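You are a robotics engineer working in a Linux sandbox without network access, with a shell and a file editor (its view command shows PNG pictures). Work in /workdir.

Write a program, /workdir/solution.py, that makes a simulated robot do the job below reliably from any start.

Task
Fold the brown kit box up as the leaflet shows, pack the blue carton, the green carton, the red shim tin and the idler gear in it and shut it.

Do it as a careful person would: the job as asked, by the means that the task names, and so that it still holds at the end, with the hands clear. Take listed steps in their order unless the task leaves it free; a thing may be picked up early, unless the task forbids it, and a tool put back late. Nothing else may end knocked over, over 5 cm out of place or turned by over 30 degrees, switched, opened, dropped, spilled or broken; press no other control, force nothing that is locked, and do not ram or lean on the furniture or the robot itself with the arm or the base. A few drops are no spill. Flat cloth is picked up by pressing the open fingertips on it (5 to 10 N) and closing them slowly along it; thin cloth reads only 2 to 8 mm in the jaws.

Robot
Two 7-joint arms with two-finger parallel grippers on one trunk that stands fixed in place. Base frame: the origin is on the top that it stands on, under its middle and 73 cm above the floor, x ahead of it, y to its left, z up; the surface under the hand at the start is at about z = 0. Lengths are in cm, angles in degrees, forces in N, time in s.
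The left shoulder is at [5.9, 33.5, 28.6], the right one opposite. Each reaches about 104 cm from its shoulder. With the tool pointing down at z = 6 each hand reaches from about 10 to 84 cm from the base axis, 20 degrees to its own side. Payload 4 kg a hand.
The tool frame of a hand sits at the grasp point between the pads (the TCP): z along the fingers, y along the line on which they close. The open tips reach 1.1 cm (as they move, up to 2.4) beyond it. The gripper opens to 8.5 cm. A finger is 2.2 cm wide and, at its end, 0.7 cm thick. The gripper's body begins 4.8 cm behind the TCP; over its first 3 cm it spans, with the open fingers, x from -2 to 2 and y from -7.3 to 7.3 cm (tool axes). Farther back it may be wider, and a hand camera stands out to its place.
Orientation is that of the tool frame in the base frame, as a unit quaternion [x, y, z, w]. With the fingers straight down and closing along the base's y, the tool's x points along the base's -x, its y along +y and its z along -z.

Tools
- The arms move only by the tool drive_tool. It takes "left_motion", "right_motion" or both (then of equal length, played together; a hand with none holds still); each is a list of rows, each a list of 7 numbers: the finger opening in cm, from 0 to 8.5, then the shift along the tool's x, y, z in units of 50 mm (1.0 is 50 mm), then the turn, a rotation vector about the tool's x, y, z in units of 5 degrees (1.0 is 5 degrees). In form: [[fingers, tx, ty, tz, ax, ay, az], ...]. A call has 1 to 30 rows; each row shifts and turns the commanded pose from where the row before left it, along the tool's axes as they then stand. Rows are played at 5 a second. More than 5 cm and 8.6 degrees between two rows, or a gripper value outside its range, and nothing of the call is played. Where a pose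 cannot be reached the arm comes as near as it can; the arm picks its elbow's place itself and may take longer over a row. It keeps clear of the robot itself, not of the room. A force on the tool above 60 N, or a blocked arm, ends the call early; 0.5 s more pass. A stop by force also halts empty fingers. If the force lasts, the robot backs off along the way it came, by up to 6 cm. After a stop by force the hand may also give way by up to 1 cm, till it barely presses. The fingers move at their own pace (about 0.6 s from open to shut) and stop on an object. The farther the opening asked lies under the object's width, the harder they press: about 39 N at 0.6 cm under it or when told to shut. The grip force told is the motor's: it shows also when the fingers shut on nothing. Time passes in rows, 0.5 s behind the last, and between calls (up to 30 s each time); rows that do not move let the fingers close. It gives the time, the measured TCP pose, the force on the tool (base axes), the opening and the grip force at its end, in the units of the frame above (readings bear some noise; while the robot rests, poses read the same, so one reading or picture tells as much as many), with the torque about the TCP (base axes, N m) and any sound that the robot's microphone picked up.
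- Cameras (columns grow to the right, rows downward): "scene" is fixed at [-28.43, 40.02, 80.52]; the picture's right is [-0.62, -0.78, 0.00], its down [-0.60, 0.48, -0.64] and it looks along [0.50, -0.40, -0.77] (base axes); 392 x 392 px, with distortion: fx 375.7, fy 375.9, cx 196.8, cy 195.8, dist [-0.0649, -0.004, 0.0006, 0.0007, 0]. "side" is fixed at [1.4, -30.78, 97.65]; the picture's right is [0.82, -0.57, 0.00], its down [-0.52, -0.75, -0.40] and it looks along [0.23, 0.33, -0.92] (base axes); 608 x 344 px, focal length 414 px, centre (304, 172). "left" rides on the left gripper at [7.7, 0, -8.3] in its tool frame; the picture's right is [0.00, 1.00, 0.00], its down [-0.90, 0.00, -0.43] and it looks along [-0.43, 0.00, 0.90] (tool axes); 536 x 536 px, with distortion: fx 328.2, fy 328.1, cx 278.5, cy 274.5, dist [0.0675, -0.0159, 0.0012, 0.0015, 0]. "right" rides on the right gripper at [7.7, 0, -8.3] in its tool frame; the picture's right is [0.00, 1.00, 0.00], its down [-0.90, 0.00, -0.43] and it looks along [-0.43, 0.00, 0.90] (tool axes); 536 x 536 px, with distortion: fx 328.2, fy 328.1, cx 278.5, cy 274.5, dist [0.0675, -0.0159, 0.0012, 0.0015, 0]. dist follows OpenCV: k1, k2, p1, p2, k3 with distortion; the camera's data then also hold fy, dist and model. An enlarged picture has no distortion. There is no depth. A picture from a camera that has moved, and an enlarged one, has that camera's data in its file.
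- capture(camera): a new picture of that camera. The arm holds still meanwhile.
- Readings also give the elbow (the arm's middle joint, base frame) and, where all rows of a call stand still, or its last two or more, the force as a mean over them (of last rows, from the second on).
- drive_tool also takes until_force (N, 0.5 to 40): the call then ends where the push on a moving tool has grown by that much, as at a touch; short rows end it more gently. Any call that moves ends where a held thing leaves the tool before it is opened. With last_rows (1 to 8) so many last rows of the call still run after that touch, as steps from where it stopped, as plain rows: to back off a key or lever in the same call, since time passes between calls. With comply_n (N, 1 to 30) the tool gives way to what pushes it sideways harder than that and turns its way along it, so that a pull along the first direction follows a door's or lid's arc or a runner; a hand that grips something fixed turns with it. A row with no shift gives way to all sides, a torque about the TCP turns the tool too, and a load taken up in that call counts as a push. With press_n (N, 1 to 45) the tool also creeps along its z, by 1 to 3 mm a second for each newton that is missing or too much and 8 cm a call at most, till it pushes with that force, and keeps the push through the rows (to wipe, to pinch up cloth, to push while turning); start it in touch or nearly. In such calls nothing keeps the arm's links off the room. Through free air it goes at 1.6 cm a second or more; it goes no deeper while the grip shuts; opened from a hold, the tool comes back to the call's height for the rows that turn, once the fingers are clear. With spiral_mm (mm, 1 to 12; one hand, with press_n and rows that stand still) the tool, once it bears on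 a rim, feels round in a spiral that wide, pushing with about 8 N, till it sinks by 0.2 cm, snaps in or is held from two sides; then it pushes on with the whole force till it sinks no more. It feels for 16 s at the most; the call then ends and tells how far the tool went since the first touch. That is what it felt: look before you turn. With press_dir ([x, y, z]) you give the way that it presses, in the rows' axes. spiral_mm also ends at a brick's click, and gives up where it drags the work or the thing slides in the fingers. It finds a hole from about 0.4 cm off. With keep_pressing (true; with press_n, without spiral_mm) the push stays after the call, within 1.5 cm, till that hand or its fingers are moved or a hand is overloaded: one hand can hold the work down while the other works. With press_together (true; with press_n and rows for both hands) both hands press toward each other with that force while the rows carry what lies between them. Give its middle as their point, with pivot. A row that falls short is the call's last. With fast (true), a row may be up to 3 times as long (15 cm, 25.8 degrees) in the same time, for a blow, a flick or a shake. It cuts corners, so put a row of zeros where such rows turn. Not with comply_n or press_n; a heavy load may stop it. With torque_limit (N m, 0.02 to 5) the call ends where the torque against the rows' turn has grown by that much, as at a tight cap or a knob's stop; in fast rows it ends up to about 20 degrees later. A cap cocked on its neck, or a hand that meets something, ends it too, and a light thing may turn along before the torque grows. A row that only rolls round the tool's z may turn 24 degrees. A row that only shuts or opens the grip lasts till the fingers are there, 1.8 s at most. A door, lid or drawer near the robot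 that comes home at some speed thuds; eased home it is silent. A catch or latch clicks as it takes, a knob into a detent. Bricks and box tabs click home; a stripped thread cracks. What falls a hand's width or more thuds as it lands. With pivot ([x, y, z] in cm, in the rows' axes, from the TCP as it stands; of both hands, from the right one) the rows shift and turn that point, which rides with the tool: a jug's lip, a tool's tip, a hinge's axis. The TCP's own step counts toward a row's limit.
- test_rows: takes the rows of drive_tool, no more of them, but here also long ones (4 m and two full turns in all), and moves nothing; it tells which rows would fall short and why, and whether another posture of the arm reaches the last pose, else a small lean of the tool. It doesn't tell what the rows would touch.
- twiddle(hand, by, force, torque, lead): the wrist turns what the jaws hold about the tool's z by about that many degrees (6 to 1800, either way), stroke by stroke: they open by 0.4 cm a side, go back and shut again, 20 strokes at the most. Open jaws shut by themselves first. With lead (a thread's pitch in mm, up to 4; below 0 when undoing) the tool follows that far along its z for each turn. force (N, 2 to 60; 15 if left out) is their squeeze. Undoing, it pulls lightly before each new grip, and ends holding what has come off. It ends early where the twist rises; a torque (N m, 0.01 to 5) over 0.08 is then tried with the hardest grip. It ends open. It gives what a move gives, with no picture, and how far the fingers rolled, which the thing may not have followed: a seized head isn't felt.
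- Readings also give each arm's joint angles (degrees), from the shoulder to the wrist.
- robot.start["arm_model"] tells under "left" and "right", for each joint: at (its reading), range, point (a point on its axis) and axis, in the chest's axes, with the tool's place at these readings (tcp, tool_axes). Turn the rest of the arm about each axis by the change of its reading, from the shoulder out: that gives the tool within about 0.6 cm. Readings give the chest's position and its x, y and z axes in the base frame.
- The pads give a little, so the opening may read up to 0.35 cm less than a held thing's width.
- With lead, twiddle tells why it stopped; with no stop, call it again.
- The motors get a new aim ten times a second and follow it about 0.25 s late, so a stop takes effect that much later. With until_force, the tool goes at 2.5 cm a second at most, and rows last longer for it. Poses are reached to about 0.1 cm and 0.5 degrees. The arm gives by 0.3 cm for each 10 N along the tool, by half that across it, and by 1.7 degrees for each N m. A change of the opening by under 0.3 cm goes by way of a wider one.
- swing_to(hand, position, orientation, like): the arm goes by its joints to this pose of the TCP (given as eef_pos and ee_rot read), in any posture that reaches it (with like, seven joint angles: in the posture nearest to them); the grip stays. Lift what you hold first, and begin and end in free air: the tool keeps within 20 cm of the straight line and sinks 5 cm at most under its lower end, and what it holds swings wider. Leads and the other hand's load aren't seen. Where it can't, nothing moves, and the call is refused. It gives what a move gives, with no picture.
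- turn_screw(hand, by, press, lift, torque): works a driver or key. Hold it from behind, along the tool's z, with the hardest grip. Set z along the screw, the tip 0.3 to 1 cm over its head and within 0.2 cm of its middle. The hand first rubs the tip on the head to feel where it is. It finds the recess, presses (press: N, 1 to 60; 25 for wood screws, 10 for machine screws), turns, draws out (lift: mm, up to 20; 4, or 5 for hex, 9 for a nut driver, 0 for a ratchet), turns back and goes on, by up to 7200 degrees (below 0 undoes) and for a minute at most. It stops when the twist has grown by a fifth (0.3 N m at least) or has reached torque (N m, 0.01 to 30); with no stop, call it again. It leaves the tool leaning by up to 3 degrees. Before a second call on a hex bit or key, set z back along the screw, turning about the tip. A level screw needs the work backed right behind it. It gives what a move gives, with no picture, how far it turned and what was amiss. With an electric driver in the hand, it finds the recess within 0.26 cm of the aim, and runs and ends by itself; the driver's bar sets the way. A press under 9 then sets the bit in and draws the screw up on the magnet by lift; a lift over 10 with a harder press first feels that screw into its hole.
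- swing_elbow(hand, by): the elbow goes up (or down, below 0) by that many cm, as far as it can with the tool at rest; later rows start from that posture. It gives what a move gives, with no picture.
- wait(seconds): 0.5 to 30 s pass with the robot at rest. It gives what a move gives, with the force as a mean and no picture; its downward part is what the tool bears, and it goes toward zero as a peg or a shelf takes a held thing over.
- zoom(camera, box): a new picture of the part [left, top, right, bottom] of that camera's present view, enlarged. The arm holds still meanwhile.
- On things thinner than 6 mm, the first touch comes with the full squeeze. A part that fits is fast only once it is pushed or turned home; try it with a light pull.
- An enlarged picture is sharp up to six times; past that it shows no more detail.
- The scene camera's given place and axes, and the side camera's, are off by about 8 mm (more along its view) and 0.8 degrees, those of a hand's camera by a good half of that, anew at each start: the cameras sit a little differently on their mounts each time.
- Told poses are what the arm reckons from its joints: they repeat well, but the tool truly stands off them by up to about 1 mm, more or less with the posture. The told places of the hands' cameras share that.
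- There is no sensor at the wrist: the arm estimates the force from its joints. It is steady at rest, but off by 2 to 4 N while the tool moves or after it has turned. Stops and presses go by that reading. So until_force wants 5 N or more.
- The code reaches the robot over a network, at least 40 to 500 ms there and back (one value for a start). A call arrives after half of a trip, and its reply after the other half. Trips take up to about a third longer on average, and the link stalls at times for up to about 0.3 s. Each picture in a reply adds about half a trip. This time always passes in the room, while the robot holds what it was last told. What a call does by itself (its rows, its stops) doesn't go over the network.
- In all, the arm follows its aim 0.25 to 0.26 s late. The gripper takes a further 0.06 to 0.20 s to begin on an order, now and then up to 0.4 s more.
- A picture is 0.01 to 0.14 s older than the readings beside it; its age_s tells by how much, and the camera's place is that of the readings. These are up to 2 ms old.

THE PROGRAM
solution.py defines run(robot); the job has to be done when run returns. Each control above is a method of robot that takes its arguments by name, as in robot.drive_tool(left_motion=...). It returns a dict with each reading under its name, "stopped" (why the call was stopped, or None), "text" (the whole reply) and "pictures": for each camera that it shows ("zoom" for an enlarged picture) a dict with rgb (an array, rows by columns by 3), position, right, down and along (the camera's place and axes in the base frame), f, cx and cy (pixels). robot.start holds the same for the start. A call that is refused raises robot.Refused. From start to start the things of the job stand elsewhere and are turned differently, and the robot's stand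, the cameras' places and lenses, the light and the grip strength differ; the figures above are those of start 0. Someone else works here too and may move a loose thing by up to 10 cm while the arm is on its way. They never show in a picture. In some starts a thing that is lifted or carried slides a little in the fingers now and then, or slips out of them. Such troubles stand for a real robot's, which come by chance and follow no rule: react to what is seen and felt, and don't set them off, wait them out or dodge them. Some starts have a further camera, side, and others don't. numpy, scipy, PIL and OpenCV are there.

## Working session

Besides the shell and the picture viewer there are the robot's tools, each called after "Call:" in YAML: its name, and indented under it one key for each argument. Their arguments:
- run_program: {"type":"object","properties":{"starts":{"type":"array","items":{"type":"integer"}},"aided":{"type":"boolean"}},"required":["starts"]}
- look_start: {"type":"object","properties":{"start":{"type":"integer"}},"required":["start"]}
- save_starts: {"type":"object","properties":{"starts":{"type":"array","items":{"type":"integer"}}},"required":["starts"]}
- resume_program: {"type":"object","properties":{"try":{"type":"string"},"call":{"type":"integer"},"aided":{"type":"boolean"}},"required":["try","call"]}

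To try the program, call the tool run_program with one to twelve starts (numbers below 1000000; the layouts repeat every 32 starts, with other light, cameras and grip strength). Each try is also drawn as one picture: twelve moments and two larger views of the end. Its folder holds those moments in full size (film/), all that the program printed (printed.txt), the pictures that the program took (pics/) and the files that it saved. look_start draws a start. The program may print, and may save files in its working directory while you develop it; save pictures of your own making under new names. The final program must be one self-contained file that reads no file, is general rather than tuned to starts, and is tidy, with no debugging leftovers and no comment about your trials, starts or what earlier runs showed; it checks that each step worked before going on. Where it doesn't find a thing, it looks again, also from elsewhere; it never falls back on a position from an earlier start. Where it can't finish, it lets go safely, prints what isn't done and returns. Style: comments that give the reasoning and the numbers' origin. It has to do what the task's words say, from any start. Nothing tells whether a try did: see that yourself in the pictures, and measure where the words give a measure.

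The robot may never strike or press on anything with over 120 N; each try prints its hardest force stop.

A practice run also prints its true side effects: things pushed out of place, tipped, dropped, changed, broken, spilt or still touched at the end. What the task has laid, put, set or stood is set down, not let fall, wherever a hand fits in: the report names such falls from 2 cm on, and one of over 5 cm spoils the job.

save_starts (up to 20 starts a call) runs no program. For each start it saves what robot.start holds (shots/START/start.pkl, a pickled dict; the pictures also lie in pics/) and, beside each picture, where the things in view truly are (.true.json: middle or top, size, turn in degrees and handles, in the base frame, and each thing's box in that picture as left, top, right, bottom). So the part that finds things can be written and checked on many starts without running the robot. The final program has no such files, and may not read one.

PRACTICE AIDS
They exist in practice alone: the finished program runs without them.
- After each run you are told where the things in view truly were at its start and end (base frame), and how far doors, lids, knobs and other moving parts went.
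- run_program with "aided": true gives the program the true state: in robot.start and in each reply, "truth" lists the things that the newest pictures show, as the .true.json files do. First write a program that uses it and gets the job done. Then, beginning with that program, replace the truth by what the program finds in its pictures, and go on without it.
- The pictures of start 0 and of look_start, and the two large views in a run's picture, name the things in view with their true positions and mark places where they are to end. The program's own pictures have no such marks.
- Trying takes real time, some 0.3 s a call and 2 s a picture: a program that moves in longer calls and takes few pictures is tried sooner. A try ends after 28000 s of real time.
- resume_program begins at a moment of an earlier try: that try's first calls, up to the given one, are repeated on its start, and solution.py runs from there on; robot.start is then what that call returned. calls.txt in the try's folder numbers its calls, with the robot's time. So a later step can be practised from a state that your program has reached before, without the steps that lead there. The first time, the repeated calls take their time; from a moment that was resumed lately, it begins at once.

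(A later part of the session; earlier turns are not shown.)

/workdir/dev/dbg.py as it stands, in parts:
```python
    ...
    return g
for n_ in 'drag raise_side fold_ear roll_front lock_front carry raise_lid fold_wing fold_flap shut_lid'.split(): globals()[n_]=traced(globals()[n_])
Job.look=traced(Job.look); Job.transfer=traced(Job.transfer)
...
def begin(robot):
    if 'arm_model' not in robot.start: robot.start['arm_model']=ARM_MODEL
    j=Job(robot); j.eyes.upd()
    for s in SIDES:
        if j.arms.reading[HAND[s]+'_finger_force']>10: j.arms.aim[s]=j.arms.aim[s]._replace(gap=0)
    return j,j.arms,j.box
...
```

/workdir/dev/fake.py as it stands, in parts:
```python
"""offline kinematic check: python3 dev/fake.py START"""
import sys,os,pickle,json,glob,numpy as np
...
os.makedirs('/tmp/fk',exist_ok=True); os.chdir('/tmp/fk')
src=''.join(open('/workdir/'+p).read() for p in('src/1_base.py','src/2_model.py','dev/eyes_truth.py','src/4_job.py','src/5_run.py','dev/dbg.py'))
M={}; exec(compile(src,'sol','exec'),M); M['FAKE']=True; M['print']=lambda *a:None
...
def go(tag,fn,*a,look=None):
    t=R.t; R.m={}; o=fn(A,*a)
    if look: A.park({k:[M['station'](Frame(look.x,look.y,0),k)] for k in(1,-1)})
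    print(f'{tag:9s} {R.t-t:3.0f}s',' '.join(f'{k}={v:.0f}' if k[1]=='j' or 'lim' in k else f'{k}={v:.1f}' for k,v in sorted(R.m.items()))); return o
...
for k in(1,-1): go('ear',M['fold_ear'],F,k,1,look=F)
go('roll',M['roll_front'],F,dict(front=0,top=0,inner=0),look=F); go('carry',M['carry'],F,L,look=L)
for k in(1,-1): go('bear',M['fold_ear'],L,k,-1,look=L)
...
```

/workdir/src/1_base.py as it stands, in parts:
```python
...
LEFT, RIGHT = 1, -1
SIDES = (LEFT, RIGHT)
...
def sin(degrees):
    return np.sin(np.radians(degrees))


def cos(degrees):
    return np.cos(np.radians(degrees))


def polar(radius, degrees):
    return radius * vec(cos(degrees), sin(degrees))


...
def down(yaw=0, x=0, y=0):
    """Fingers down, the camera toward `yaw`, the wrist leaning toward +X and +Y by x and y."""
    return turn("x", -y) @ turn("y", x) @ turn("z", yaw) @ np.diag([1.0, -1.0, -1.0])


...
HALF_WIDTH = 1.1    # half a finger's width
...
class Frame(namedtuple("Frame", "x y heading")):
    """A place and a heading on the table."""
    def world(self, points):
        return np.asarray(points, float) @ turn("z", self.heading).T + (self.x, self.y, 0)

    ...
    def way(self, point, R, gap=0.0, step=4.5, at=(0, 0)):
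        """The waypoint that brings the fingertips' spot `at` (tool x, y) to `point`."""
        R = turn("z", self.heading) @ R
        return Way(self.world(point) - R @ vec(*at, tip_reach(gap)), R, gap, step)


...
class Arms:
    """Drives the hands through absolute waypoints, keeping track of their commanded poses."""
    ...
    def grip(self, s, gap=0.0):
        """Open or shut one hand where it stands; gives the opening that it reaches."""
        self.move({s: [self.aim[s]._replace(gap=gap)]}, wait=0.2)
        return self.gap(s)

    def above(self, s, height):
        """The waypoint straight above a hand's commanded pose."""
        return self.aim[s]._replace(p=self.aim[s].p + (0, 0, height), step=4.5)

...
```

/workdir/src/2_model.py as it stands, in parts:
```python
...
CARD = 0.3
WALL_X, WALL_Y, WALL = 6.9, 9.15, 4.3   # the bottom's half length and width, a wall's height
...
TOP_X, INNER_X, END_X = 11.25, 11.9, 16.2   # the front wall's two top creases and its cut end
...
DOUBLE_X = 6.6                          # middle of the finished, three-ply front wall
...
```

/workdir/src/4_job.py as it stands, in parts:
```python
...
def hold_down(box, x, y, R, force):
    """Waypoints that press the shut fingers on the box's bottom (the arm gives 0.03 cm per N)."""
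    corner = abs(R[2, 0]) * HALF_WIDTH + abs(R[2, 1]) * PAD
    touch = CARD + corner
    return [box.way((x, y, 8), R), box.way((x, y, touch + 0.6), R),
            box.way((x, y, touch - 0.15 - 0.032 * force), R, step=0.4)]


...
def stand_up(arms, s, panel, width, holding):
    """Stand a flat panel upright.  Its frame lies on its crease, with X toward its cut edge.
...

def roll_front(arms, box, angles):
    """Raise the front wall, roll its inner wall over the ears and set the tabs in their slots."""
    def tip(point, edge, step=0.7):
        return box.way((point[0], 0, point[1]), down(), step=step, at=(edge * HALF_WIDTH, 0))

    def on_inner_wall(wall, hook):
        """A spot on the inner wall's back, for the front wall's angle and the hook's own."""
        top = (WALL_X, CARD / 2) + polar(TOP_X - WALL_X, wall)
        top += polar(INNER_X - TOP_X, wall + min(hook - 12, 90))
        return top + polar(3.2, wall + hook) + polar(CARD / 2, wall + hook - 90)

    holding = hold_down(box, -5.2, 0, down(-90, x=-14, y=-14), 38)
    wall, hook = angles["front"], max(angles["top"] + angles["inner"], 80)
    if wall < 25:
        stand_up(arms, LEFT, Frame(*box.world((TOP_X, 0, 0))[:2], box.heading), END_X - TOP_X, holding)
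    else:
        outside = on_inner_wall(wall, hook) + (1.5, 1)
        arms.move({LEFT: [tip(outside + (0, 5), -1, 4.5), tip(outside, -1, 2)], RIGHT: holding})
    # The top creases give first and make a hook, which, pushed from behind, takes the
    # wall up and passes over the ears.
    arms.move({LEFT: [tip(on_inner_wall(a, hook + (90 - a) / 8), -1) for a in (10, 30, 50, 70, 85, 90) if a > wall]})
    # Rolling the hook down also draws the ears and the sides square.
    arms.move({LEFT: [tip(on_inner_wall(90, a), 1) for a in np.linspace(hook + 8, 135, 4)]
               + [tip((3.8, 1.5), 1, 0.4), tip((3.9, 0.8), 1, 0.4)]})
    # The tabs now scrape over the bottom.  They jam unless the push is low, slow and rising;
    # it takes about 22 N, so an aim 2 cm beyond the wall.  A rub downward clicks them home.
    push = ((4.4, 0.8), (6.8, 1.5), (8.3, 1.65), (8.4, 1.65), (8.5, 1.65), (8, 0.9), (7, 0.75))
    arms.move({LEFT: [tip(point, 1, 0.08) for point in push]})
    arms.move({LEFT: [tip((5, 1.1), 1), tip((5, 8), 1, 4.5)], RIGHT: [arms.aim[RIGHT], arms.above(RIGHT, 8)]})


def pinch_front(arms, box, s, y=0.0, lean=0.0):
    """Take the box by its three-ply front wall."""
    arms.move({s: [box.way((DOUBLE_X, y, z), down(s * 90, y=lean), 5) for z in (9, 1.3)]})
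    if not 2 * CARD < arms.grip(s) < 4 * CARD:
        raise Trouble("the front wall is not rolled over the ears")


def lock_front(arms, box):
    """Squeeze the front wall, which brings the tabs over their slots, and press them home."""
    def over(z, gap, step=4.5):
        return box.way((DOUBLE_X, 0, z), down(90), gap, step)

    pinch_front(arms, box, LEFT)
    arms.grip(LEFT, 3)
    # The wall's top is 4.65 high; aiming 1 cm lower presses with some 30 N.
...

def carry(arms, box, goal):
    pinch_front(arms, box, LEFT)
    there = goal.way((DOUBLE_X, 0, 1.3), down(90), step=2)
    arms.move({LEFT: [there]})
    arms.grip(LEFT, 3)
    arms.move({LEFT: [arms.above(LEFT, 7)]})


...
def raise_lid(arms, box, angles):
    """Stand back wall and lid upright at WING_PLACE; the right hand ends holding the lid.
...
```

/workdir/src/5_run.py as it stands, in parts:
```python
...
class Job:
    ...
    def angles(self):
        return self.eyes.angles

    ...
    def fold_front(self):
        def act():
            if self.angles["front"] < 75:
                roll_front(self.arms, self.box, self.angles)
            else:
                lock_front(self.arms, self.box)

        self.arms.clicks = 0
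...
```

```bash
cd /workdir && python3 - <<'E'
s=open('src/4_job.py').read()
a=s.index('def roll_front'); b=s.index('def carry')
new='''def on_inner_wall(wall, hook):
    """(X, z) of a spot on the inner wall's back, for the front wall's angle and the hook's own."""
    top = (WALL_X, CARD / 2) + polar(TOP_X - WALL_X, wall)
    top += polar(INNER_X - TOP_X, wall + min(hook - 12, 90))
    return top + polar(3.2, wall + hook) + polar(CARD / 2, wall + hook - 90)


def roll_front(arms, box):
    """Raise the front wall, roll its inner wall over the ears and set the tabs in their slots."""
    def tip(point, edge, step=0.7):
        return box.way((point[0], 0, point[1]), down(), step=step, at=(edge * HALF_WIDTH, 0))

    stand_up(arms, LEFT, Frame(*box.world((TOP_X, 0, 0))[:2], box.heading), END_X - TOP_X,
             hold_down(box, -5, 0, down(-90, x=-14, y=-14), 38))
    # The top creases give first and make a hook, which, pushed from behind, takes the
    # wall up and passes over the ears.
    arms.move({LEFT: [tip(on_inner_wall(a, 91 - a / 8), -1) for a in (10, 30, 50, 70, 85, 90)]})
    # Rolling the hook down also draws the ears and the sides square.
    arms.move({LEFT: [tip(on_inner_wall(90, a), 1) for a in (88, 104, 120, 135)]
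               + [tip((3.8, 1.5), 1, 0.4), tip((3.9, 0.8), 1, 0.4)]})
    # The tabs now scrape over the bottom.  They jam unless the push is low, slow and rising;
    # it takes about 22 N, so an aim 2 cm beyond the wall.  A rub downward clicks them home.
    arms.move({LEFT: [tip(point, 1, 0.08) for point in ((4.4, 0.8), (6.8, 1.5), (8.3, 1.7), (8.5, 1.7))]
               + [tip(point, 1, 0.2) for point in ((8, 1), (7, 0.8))]})
    arms.move({LEFT: [tip((4.5, 1.1), 1), tip((4.5, 8), 1, 4.5)], RIGHT: [arms.aim[RIGHT], arms.above(RIGHT, 8)]})


def catch_front(arms, box):
    """Close a rolled front wall that has sprung open, between the fingers of one hand.

    The outer finger sets the wall upright.  The hand leans outward at first, so that the
    inner finger passes over the inner wall's end.
    """
    y, face = 3, WALL_X + CARD / 2

    def outside(x, z, gap=8, step=1):
        return box.way((x, y, z), down(90, x=40), gap, step, at=(0, gap / 2))

    def astride(point, lean):
        gap = (face - 0.1 - point[0]) / cos(lean) + 3.5 * max(sin(-lean), 0)
        return box.way((point[0], y, point[1]), down(90, x=lean), gap, 0.5, at=(0, -gap / 2))

    arms.move({LEFT: [outside(14, 10, step=4.5), outside(13, 5, step=4.5), outside(11.3, 2, step=2)],
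               RIGHT: hold_down(box, -5.2, -2, down(-90, x=-14, y=-10), 25)})
    arms.move({LEFT: [outside(9, 2.5), outside(8, 3.2)] + [outside(face - 0.2, 3.4, gap) for gap in (8, 5, 5)]})
    arms.move({LEFT: [astride(on_inner_wall(90, hook), lean) for hook, lean in ((70, 35), (90, 19), (110, 0), (135, -3))]
               + [astride(point, -6) for point in ((3.9, 1.4), (4, 0.75), (4.4, 0.7))]})
    # Both walls stick to their pads.  Rocking outward thus lifts the tabs over the bottom
    # as the hand squeezes, and rocking back pushes them down into their slots.
    for leans in ([-6], [-4, -2, 0, 2], [0, -4, -8, -8, -4, 0]):
        arms.move({LEFT: [box.way((DOUBLE_X - 0.2 + 1.7 * sin(a), y, 0.8), down(90, x=a)) for a in leans]}, wait=1.6)
    arms.grip(LEFT, arms.gap(LEFT) + 2)
    arms.move({s: [arms.above(s, 8)] for s in SIDES})


'''
c=s.index('def pinch_front')
open('src/4_job.py','w').write(s[:a]+new+s[c:])
s=open('src/5_run.py').read()
s=s.replace('''            if self.angles["front"] < 75:
                roll_front(self.arms, self.box, self.angles)
            else:
                lock_front(self.arms, self.box)
''','''            wall = self.angles["front"]
            step = roll_front if wall < 25 else catch_front if wall < 75 else lock_front
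            step(self.arms, self.box)
''')
open('src/5_run.py','w').write(s)
s=open('dev/dbg.py').read().replace('roll_front lock','roll_front catch_front lock')
s+='''
def split(n=1):
    _m=Arms.move
    def move(self,paths,wait=0.,**o):
        N=max(map(len,paths.values()))
        for i in range(0,N,n): _m(self,{s:p[i:i+n] or p[-1:] for s,p in paths.items()},wait*(i+n>=N),**o)
    Arms.move=move
'''
open('dev/dbg.py','w').write(s)
s=open('dev/fake.py').read().replace("F,dict(front=0,top=0,inner=0),look=F)","F,look=F); go('catch',M['catch_front'],F,look=F)"); open('dev/fake.py','w').write(s)
E
cat > dev/x.py <<'E'
VERBOSE={"raise_lid"}
split(2)
def experiment(robot):
    j,arms,box=begin(robot); raise_lid(arms,box,j.angles)
E
./mk truth dev/x.py; python3 dev/fake.py | sed -E 's/ [lr](j2|j6|d)=[-0-9.]+//g' | grep -v turn
```

```text
drag        9s hh=14.0 leaf=4.9 llim=57 pole=7.1 rlim=58
side       18s hh=3.0 leaf=14.1 llim=49 pole=11.3 rlim=58
side       18s hh=3.0 leaf=14.1 llim=56 pole=11.3 rlim=34
ear        16s hh=2.5 leaf=8.3 llim=54 pole=12.4 rlim=58 swing=1.0
ear        14s hh=2.5 leaf=8.3 llim=57 pole=12.4 rlim=37
roll       40s hh=-0.6 leaf=0.6 llim=57 pole=2.0 rlim=-1 swing=1.0
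catch      22s hh=3.4 leaf=4.7 llim=27 pole=1.8 rlim=-15
carry      10s hh=4.3 leaf=0.5 llim=44 pole=14.9 rlim=51
bear       11s hh=1.9 leaf=7.7 llim=42 pole=11.1 rlim=51
bear       11s hh=1.9 leaf=7.7 llim=48 pole=11.1 rlim=33
lid        16s hh=1.2 leaf=-0.5 llim=35 pole=4.3 rlim=28
wing       19s hh=5.0 leaf=8.1 llim=-5 pole=15.2
over        6s hh=5.1 leaf=19.9 llim=62 pole=16.4 rlim=49
wing       18s hh=5.0 leaf=12.7 pole=15.2 rlim=-31
flap       28s hh=5.1 leaf=0.7 llim=-15 pole=2.5 rlim=22 swing=2.0
shut       22s hh=1.6 leaf=-1.5 llim=-13 pole=4.4 rlim=50
332.95000000000033
```

Call:
resume_program:
  try: "053_start57"
  call: 88
  aided: true

```text
start 57: the program ran to its end; ended at 208 s after 17 calls; force stops 0; side effects: kit box lid is still touched; kit box flap is still touched; picture: runs/055_start57/film.png
truly, at the start (base frame, cm): brown kit box middle [21.2, -4.7, 0.2], turned 82.0 degrees; blue carton middle [26.1, -29.7, 1.0], turned 64.0 degrees; brown kit box inside top [21.0, -4.7, 0.3], turned 82.0 degrees; green carton middle [-0.1, -23.8, 0.9], turned 98.0 degrees; red shim tin middle [18.1, 18.5, 0.9], turned 104.0 degrees; idler gear middle [7.8, 15.0, 0.9], turned -94.0 degrees; brown kit box right front ear middle [31.9, 5.2, 0.2], turned to -0.0 degrees (shut 90.0, open 0.0); brown kit box inner wall middle [35.1, -6.6, 0.2], turned to -0.0 degrees (shut 90.0, open 0.0); brown kit box left front ear middle [28.8, -17.2, 0.2], turned to -0.0 degrees (shut 90.0, open 0.0); brown kit box wall top middle [32.6, -6.3, 0.2], turned to -0.0 degrees (shut 90.0, open 0.0); brown kit box front wall middle [30.2, -6.0, 0.2], turned to -0.0 degrees (shut 90.0, open 0.0); brown kit box left side middle [19.6, -15.9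, 0.2], turned to 0.0 degrees (shut 90.0, open 0.0); brown kit box right side middle [22.7, 6.5, 0.2], turned to 0.0 degrees (shut 90.0, open 0.0)
truly, at the end (base frame, cm): brown kit box middle [34.9, 0.1, 0.2], turned 90.0 degrees; blue carton middle [26.1, -29.7, 1.0], turned 64.0 degrees; brown kit box inside top [34.7, 0.1, 0.3], turned 90.0 degrees; green carton middle [-0.1, -23.8, 0.9], turned 98.0 degrees; red shim tin middle [18.1, 18.5, 0.9], turned 104.0 degrees; idler gear middle [29.9, 22.0, 0.9], turned -23.0 degrees; brown kit box lid flap middle [25.6, 0.0, 18.5], turned to -0.3 degrees (shut 90.0, open 0.0); brown kit box wall top middle [41.6, 0.2, 4.4], turned to 81.4 degrees (shut 90.0, open 0.0); brown kit box lid middle [25.7, 0.0, 10.4], turned to 32.4 degrees (shut 90.0, open 0.0); brown kit box left lid wing middle [25.7, -10.3, 10.7], turned to 0.0 degrees (shut 90.0, open 0.0); brown kit box inner wall middle [41.2, 0.2, 2.3], turned to 97.6 degrees (shut 90.0, open 0.0); brown kit box front wall middle [41.9, 0.2, 2.2], turned to 89.4 degrees (shut 90.0, open 0.0); brown kit box left front ear middle [41.6, -6.3, 2.1], turned to 89.6 degrees (shut 90.0, open 0.0); brown kit box right front ear middle [41.5, 6.6, 2.2], turned to 89.6 degrees (shut 90.0, open 0.0); brown kit box left side middle [35.0, -9.0, 2.3], turned to 90.3 degrees (shut 90.0, open 0.0); brown kit box right side middle [34.9, 9.3, 2.4], turned to 90.3 degrees (shut 90.0, open 0.0)
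truly, parts that move: brown kit box right front ear turns from 90 (shut) to 0 (open) degrees: -0 at the start, -69.1 to 156.7 on the way, 89.6 at the end; brown kit box inner wall turns from 90 (shut) to 0 (open) degrees: -0 at the start, -0 to 108.9 on the way, 97.6 at the end; brown kit box left front ear turns from 90 (shut) to 0 (open) degrees: -0 at the start, -71.2 to 160.2 on the way, 89.6 at the end; brown kit box wall top turns from 90 (shut) to 0 (open) degrees: -0 at the start, -0 to 98.2 on the way, 81.4 at the end; brown kit box front wall turns from 90 (shut) to 0 (open) degrees: -0 at the start, -0 to 90.7 on the way, 89.4 at the end; brown kit box left side turns from 90 (shut) to 0 (open) degrees: 0 at the start, 0 to 158.5 on the way, 90.3 at the end; brown kit box right side turns from 90 (shut) to 0 (open) degrees: 0 at the start, 0 to 157.9 on the way, 90.3 at the end; brown kit box right back ear turns from 90 (shut) to 0 (open) degrees: 0 at the start, -69.1 to 162.6 on the way, 88.3 at the end
```

```bash
cd /workdir && ./lga 150; ls runs/053_start49/film
```

```text
01:13:56
== 055_start57
#1 t189   . l[6.6,-0.1,1]F[-2,1,1]g5.05 [35,0,0] front=89 top=81 inner=98 s+=90 fe+=90 be+=88 s-=90 fe-=90 be-=88
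#2 t190   . l[6.6,-0.1,1]F[-1,-0,-0]g0.97 [35,0,0] 
#3 t193   . l[6.1,-0,4.7]F[-1,0,-1]g0.92 r[-15.7,-16.3,24.2]F[-1,4,-2]g8.07 [34.6,0.1,0] 
#4 t194   . l[4.3,-0.1,5.4]F[-0,2,-1]g0.92 r[-15.7,-16.3,24.2]F[-1,4,-2]g8.07 [33.2,0,0] 
#5 t195   . r[-23.2,-4.3,17.3]F[-1,2,-1]g8.07 [33.2,0.1,0] 
#6 t196   . l[4.5,-0,5]F[2,1,-2]g0.92 r[-21.2,-4.3,17.9]F[-5,2,1]g8.13 [33.2,0.1,0] lid=3
#7 t198   . l[4.6,0,4.4]F[3,1,-2]g0.92 r[-19.5,-4.3,18.8]F[-6,1,1]g8.15 [33.2,0.2,0] lid=11
#8 t198   . l[4.5,-0.1,3.9]F[2,2,-2]g0.92 r[-17.2,-4.3,19.4]F[-4,3,1]g8.13 [33,0.1,0] lid=22 flap=3
#9 t199   . l[4.4,-0.1,3.3]F[-0,0,-1]g0.92 r[-14.5,-4.3,19.4]F[-1,3,-1]g8.13 [32.8,0,0] lid=35
#10 t200   . l[4.5,-0.1,2.7]F[-0,1,0]g0.92 r[-11.5,-4.2,19]F[-3,5,-1]g8.13 [32.9,0,0] lid=41
#11 t201   . l[4.6,-0.1,2]F[1,-1,0]g0.92 r[-8.3,-4.3,18.1]F[-2,4,-2]g8.13 [33,0,0] 
#12 t202   . l[4.6,-0.1,1.4]F[-1,-1,-1]g0.92 r[-4.9,-4.2,16.5]F[-4,2,-1]g8.13 [33.1,0,0] lid=44
#13 t204   . l[4.6,-0.1,1.3]F[-1,0,-2]g0.92 r[-8,-4.6,17.6]F[-2,3,-1]g2.51 [33,0,0] 
#14 t205   . r[-9.3,-4,15.2]F[-3,3,-2]g2.51 [33.1,0,0] lid=40
#15 t206   . r[-9.7,-4.1,15.2]F[-6,2,4]g0.35 [33.4,0,1] lid=28 flap=-3
#16 t207   . l[4.7,-0.1,1.3]F[2,1,-1]g3.05 [34.2,0,0] flap=-1
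#17 t208   . l[4.5,-0.1,9.4]F[-1,-2,-1]g3.0 [34.9,0.1,0] lid=32
#17 t208 raise_lid [34.9,0.1,0] 
#17 t208 end [34.9,0.1,0] 
wall 336
00_0s.png
01_23s.png
02_50s.png
03_80s.png
04_109s.png
05_146s.png
06_193s.png
07_245s.png
08_304s.png
09_376s.png
10_467s.png
11_556s.png
```

```bash
cd /workdir && ls && cat mk lga && wc -l src/* dev/*.py && cat src/1_base.py
```

```text
__pycache__
dev
lg
lga
mk
pics
runs
shots
solution.py
src
start0
tab.py
v
vw
#!/bin/bash
# mk [truth|eyes] [extra]
E=dev/eyes_truth.py; [ "$1" = eyes ] && E=src/3_eyes.py
cat src/1_base.py src/2_model.py $E src/4_job.py src/5_run.py dev/dbg.py $2 > solution.py && python3 -m py_compile solution.py
#!/bin/bash
n=$(ls /workdir/runs | tail -1 | cut -c1-3); date +%T
for d in /workdir/runs/${2:-$n}_*; do echo "== $(basename $d)"; cut -c1-${1:-170} $(find $d -name log.txt) | grep -vE "^(  File|    [ ~^]*$|Traceback)" | head -${3:-70}; done
   280 src/1_base.py
    68 src/2_model.py
   351 src/4_job.py
   324 src/5_run.py
   347 dev/4_job_045.py
    11 dev/cam.py
    94 dev/dbg.py
    19 dev/e1.py
    27 dev/e10.py
    17 dev/e11.py
    28 dev/e12.py
    21 dev/e13.py
    14 dev/e2.py
    22 dev/e3.py
    23 dev/e4.py
    24 dev/e5.py
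    13 dev/e6.py
    21 dev/e7.py
    15 dev/e8.py
     8 dev/e9.py
    16 dev/eyes_truth.py
    61 dev/fake.py
    17 dev/flap_ok.py
    14 dev/kv.py
     1 dev/layouts.py
   140 dev/lib0.py
    11 dev/mont.py
    28 dev/pack_ok.py
    15 dev/roll_ok.py
    21 dev/shut_ok.py
    88 dev/steps.py
     4 dev/x.py
  2143 total
"""Fold the brown kit box from its flat blank, pack four parts in it and shut it.

The leaflet's order is kept: sides up, front ears in, front wall up and its inner wall
rolled into the slots, back ears in, back wall and lid up, wings and flap in; then the parts
go in and the lid is tucked shut.  Mostly one hand holds the box while the other folds.

Creased card springs back to a little over half of the angle it was bent to, so each panel
that has to stand by itself is bent far past a right angle.  Only the lid's flap is left
springy: its push against the front wall is what keeps the lid shut.

Between steps both hand cameras look at the box, and a hinged model of it is fitted to its
outline.  That gives the place for the next step and shows whether the last one worked.

Units are cm, degrees, N and s.  The box frame has its origin under the middle of the
bottom, X toward the front wall, Y to the left.  A side s is +1 (left) or -1 (right).
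"""
import itertools
import re
from collections import namedtuple

import cv2
import numpy as np
from scipy import ndimage
from scipy.optimize import least_squares
from scipy.spatial.transform import Rotation

LEFT, RIGHT = 1, -1
SIDES = (LEFT, RIGHT)
HAND = {LEFT: "left", RIGHT: "right"}


class Trouble(Exception):
    """A step did not go as planned; it may be tried again."""


class OutOfReach(Trouble):
    """No hand can take a part the way that was asked."""


class GiveUp(Exception):
    """The job cannot be finished."""


# ---------------------------------------------------------------- geometry

def vec(*values):
    return np.array(values, float)


def sin(degrees):
    return np.sin(np.radians(degrees))


def cos(degrees):
    return np.cos(np.radians(degrees))


def polar(radius, degrees):
    return radius * vec(cos(degrees), sin(degrees))


def bearing(v):
    return np.degrees(np.arctan2(v[1], v[0]))


def wrap(degrees):
    return (degrees + 180) % 360 - 180


def turn(axis, degrees):
    """Rotation matrix about the axis 'x', 'y' or 'z'."""
    i, j = {"x": (1, 2), "y": (2, 0), "z": (0, 1)}[axis]
    R = np.eye(3)
    R[i, i] = R[j, j] = cos(degrees)
    R[i, j], R[j, i] = -sin(degrees), sin(degrees)
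    return R


def down(yaw=0, x=0, y=0):
    """Fingers down, the camera toward `yaw`, the wrist leaning toward +X and +Y by x and y."""
    return turn("x", -y) @ turn("y", x) @ turn("z", yaw) @ np.diag([1.0, -1.0, -1.0])


# The fingertips, from the gripper's data and from touching the table with them.
OPEN = 8.5
PAD = 0.65          # a pad's thickness, so half that of the shut fingers
HALF_WIDTH = 1.1    # half a finger's width


def tip_reach(gap):
    """How far the tips stand beyond the TCP: they swing forward as they close."""
    return np.interp(gap, [1, 3, 4, 5, 6, 7, 8, 8.5], [2.39, 2.33, 2.22, 2.07, 1.87, 1.61, 1.29, 1.1])


def hand_room(way, points):
    """The least distance of the points from the open fingers, their links, and the body with its camera."""
    low = np.array([(-1.1, -5.3, -1.5), (-2, -7.3, -8), (-5.4, -4, -30)])
    high = np.array([(1.1, 5.3, 2.1), (2, 7.3, -1.5), (10, 4, -6.3)])
    local = ((points - way.p) @ way.R)[:, None]
    return np.linalg.norm(local - np.clip(local, low, high), axis=2).min()


# A waypoint: TCP, tool axes, finger opening, and the longest row on the way there.
Way = namedtuple("Way", "p R gap step", defaults=(4.5,))


class Frame(namedtuple("Frame", "x y heading")):
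    """A place and a heading on the table."""

    def world(self, points):
        return np.asarray(points, float) @ turn("z", self.heading).T + (self.x, self.y, 0)

    def local(self, points):
        return (np.asarray(points, float) - (self.x, self.y, 0)) @ turn("z", self.heading)

    def toward(self, other, share):
        """The frame that lies this share of the way to another."""
        return Frame(*(self + share * vec(other.x - self.x, other.y - self.y, wrap(other.heading - self.heading))))

    def way(self, point, R, gap=0.0, step=4.5, at=(0, 0)):
        """The waypoint that brings the fingertips' spot `at` (tool x, y) to `point`."""
        R = turn("z", self.heading) @ R
        return Way(self.world(point) - R @ vec(*at, tip_reach(gap)), R, gap, step)


TABLE = Frame(0, 0, 0)


# ---------------------------------------------------------------- arms

class Chain:
    """One arm's kinematics, from the model that the robot gives of itself."""

    def __init__(self, start, hand):
        model, chest = start["arm_model"][hand], vec(*start["chest position"])
        self.at = vec(*model["at"])
        self.points = np.array(model["point"]) + chest
        self.axes = np.array(model["axis"], float)
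        self.axes /= np.linalg.norm(self.axes, axis=1, keepdims=True)
        self.tcp, self.tool = vec(*model["tcp"]) + chest, np.array(model["tool_axes"]).T
        self.shoulder = self.points[1]
        self.hand_length = np.linalg.norm(self.points[5] - self.tcp)

    def wrist(self, way):
        return way.p - self.hand_length * way.R[:, 2]

    def span(self, way):
        """From shoulder to wrist; the elbow's range keeps it between 24.5 and 71."""
        return np.linalg.norm(self.wrist(way) - self.shoulder)

    def forward(self, joints):
        """TCP, tool axes, and each joint's point and axis at these joint angles."""
        R, shift, points, axes = np.eye(3), np.zeros(3), [], []
        turns = Rotation.from_rotvec(self.axes * np.radians(joints - self.at)[:, None]).as_matrix()
        for point, axis, Q in zip(self.points, self.axes, turns):
            points.append(R @ point + shift)
            axes.append(R @ axis)
            shift, R = R @ (point - Q @ point) + shift, R @ Q
        return R @ self.tcp + shift, R @ self.tool, np.array(points), np.array(axes)

    def posture(self, way):
        """Joint angles for a waypoint with the elbow straight up (third joint at zero)."""
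        joints = vec(-bearing(self.wrist(way) - self.shoulder), 25, 0, 100, 0, 55, 0)
        for _ in range(60):
            p, R, points, axes = self.forward(joints)
            error = np.r_[(way.p - p) / self.hand_length,
                          Rotation.from_matrix(way.R @ R.T).as_rotvec(), -np.radians(joints[2])]
            J = np.r_[np.cross(axes, p - points).T / self.hand_length, axes.T, np.eye(7)[2:3]]
            change = np.linalg.solve(J.T @ J + 1e-4 * np.eye(7), J.T @ error)
            largest = np.abs(change).max()
            if largest < 1e-3:
                break
            joints += np.degrees(change) * min(1, 0.4 / largest)
        return wrap(joints)


class Arms:
    """Drives the hands through absolute waypoints, keeping track of their commanded poses."""

    def __init__(self, robot):
        self.robot, self.reading, self.clicks = robot, robot.start, 0
        self.chain = {s: Chain(robot.start, HAND[s]) for s in SIDES}
        self.aim = {s: Way(*self.pose(s), min(self.gap(s), OPEN)) for s in SIDES}

    def pose(self, s):
        return (vec(*self.reading[HAND[s] + "_eef_pos"]),
                Rotation.from_quat(self.reading[HAND[s] + "_ee_rot"]).as_matrix())

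    def gap(self, s):
        return self.reading[HAND[s] + "_finger_gap"]

    def sync(self):
        """Take the measured poses for the commanded ones: true in free air and after a stop."""
        self.aim = {s: Way(*self.pose(s), self.aim[s].gap) for s in SIDES}

    def call(self, control, **arguments):
        try:
            reply = getattr(self.robot, control)(**arguments)
        except self.robot.Refused as refusal:
            raise Trouble(f"{control} was refused: {refusal}") from None
        if "left_eef_pos" in reply:
            self.reading = reply
        self.clicks += str(reply.get("heard", "")).count("click")
        return reply

    @staticmethod
    def rows(start, end, count):
        """`count` equal rows for a straight move between two waypoints."""
        twist = Rotation.from_matrix(start.R.T @ end.R).as_rotvec() / count
        rows = []
        for i in range(count):
            R = start.R @ Rotation.from_rotvec(twist * i).as_matrix()
            gap = np.clip(start.gap + (end.gap - start.gap) * (i + 1) / count, 0, OPEN)
            rows.append(np.r_[gap, R.T @ (end.p - start.p) / count / 5, np.degrees(twist) / 5].tolist())
        return rows

    @staticmethod
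    def row_count(start, end):
        angle = np.degrees(Rotation.from_matrix(start.R.T @ end.R).magnitude())
        return int(np.ceil(max(np.linalg.norm(end.p - start.p) / end.step, angle / 8.4, 1) - 1e-6))

    def move(self, paths, wait=0.0, **options):
        """Play {side: waypoints}; the hands reach their n-th waypoints together."""
        rows, stage, aim = {s: [] for s in paths}, [], dict(self.aim)
        for i in range(max(map(len, paths.values())) + round(wait * 5)):
            goal = {s: path[min(i, len(path) - 1)] for s, path in paths.items()}
            count = max(self.row_count(aim[s], goal[s]) for s in paths)
            for s in paths:
                rows[s] += self.rows(aim[s], goal[s], count)
            stage += [i] * count
            aim.update(goal)
        for first in range(0, len(stage), 30):
            motions = {HAND[s] + "_motion": rows[s][first:first + 30] for s in paths}
            reply = self.call("drive_tool", **motions, **options)
            why = reply["stopped"] or ("out of reach" in reply["text"] and "a pose is out of reach")
            if not why:
                continue
            told = re.search(r"row (\d+)", reply["stopped"] or reply["text"])
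            row = min(first + (int(told[1]) if told else 30), len(stage)) - 1
            for s in paths:
                self.aim[s] = self.aim[s]._replace(gap=rows[s][row][0])
            self.sync()
            if "left the tool" in why:
                # Card that yields between the fingers also ends a call this way, so go on:
                # the finger gap tells the caller whether something is really lost.
                rest = {s: path[min(stage[row], len(path) - 1):] for s, path in paths.items()}
                self.move(rest, wait, **options)
            elif "as was asked" not in why:
                raise Trouble(why)
            return
        self.aim = aim

    def grip(self, s, gap=0.0):
        """Open or shut one hand where it stands; gives the opening that it reaches."""
        self.move({s: [self.aim[s]._replace(gap=gap)]}, wait=0.2)
        return self.gap(s)

    def above(self, s, height):
        """The waypoint straight above a hand's commanded pose."""
        return self.aim[s]._replace(p=self.aim[s].p + (0, 0, height), step=4.5)

    def can_reach(self, s, path):
        rows = [self.rows(a, b, 1)[0] for a, b in zip([self.aim[s]] + path, path)]
        return "fall short" not in self.call("test_rows", **{HAND[s] + "_motion": rows})["text"]

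    def swing(self, s, way):
        self.call("swing_to", hand=HAND[s], position=way.p.tolist(),
                  orientation=Rotation.from_matrix(way.R).as_quat().tolist(),
                  like=self.chain[s].posture(way).tolist())
        self.sync()

    def park(self, paths):
        """Move to rest in free air.  Elbows wander during rows, so set them upright again."""
        self.move(paths, wait=0.2)
        for s, path in paths.items():
            drift = self.chain[s].posture(path[-1]) - self.reading[HAND[s] + "_joint angles"]
            if np.abs(drift).max() > 20:
                self.swing(s, path[-1])
```

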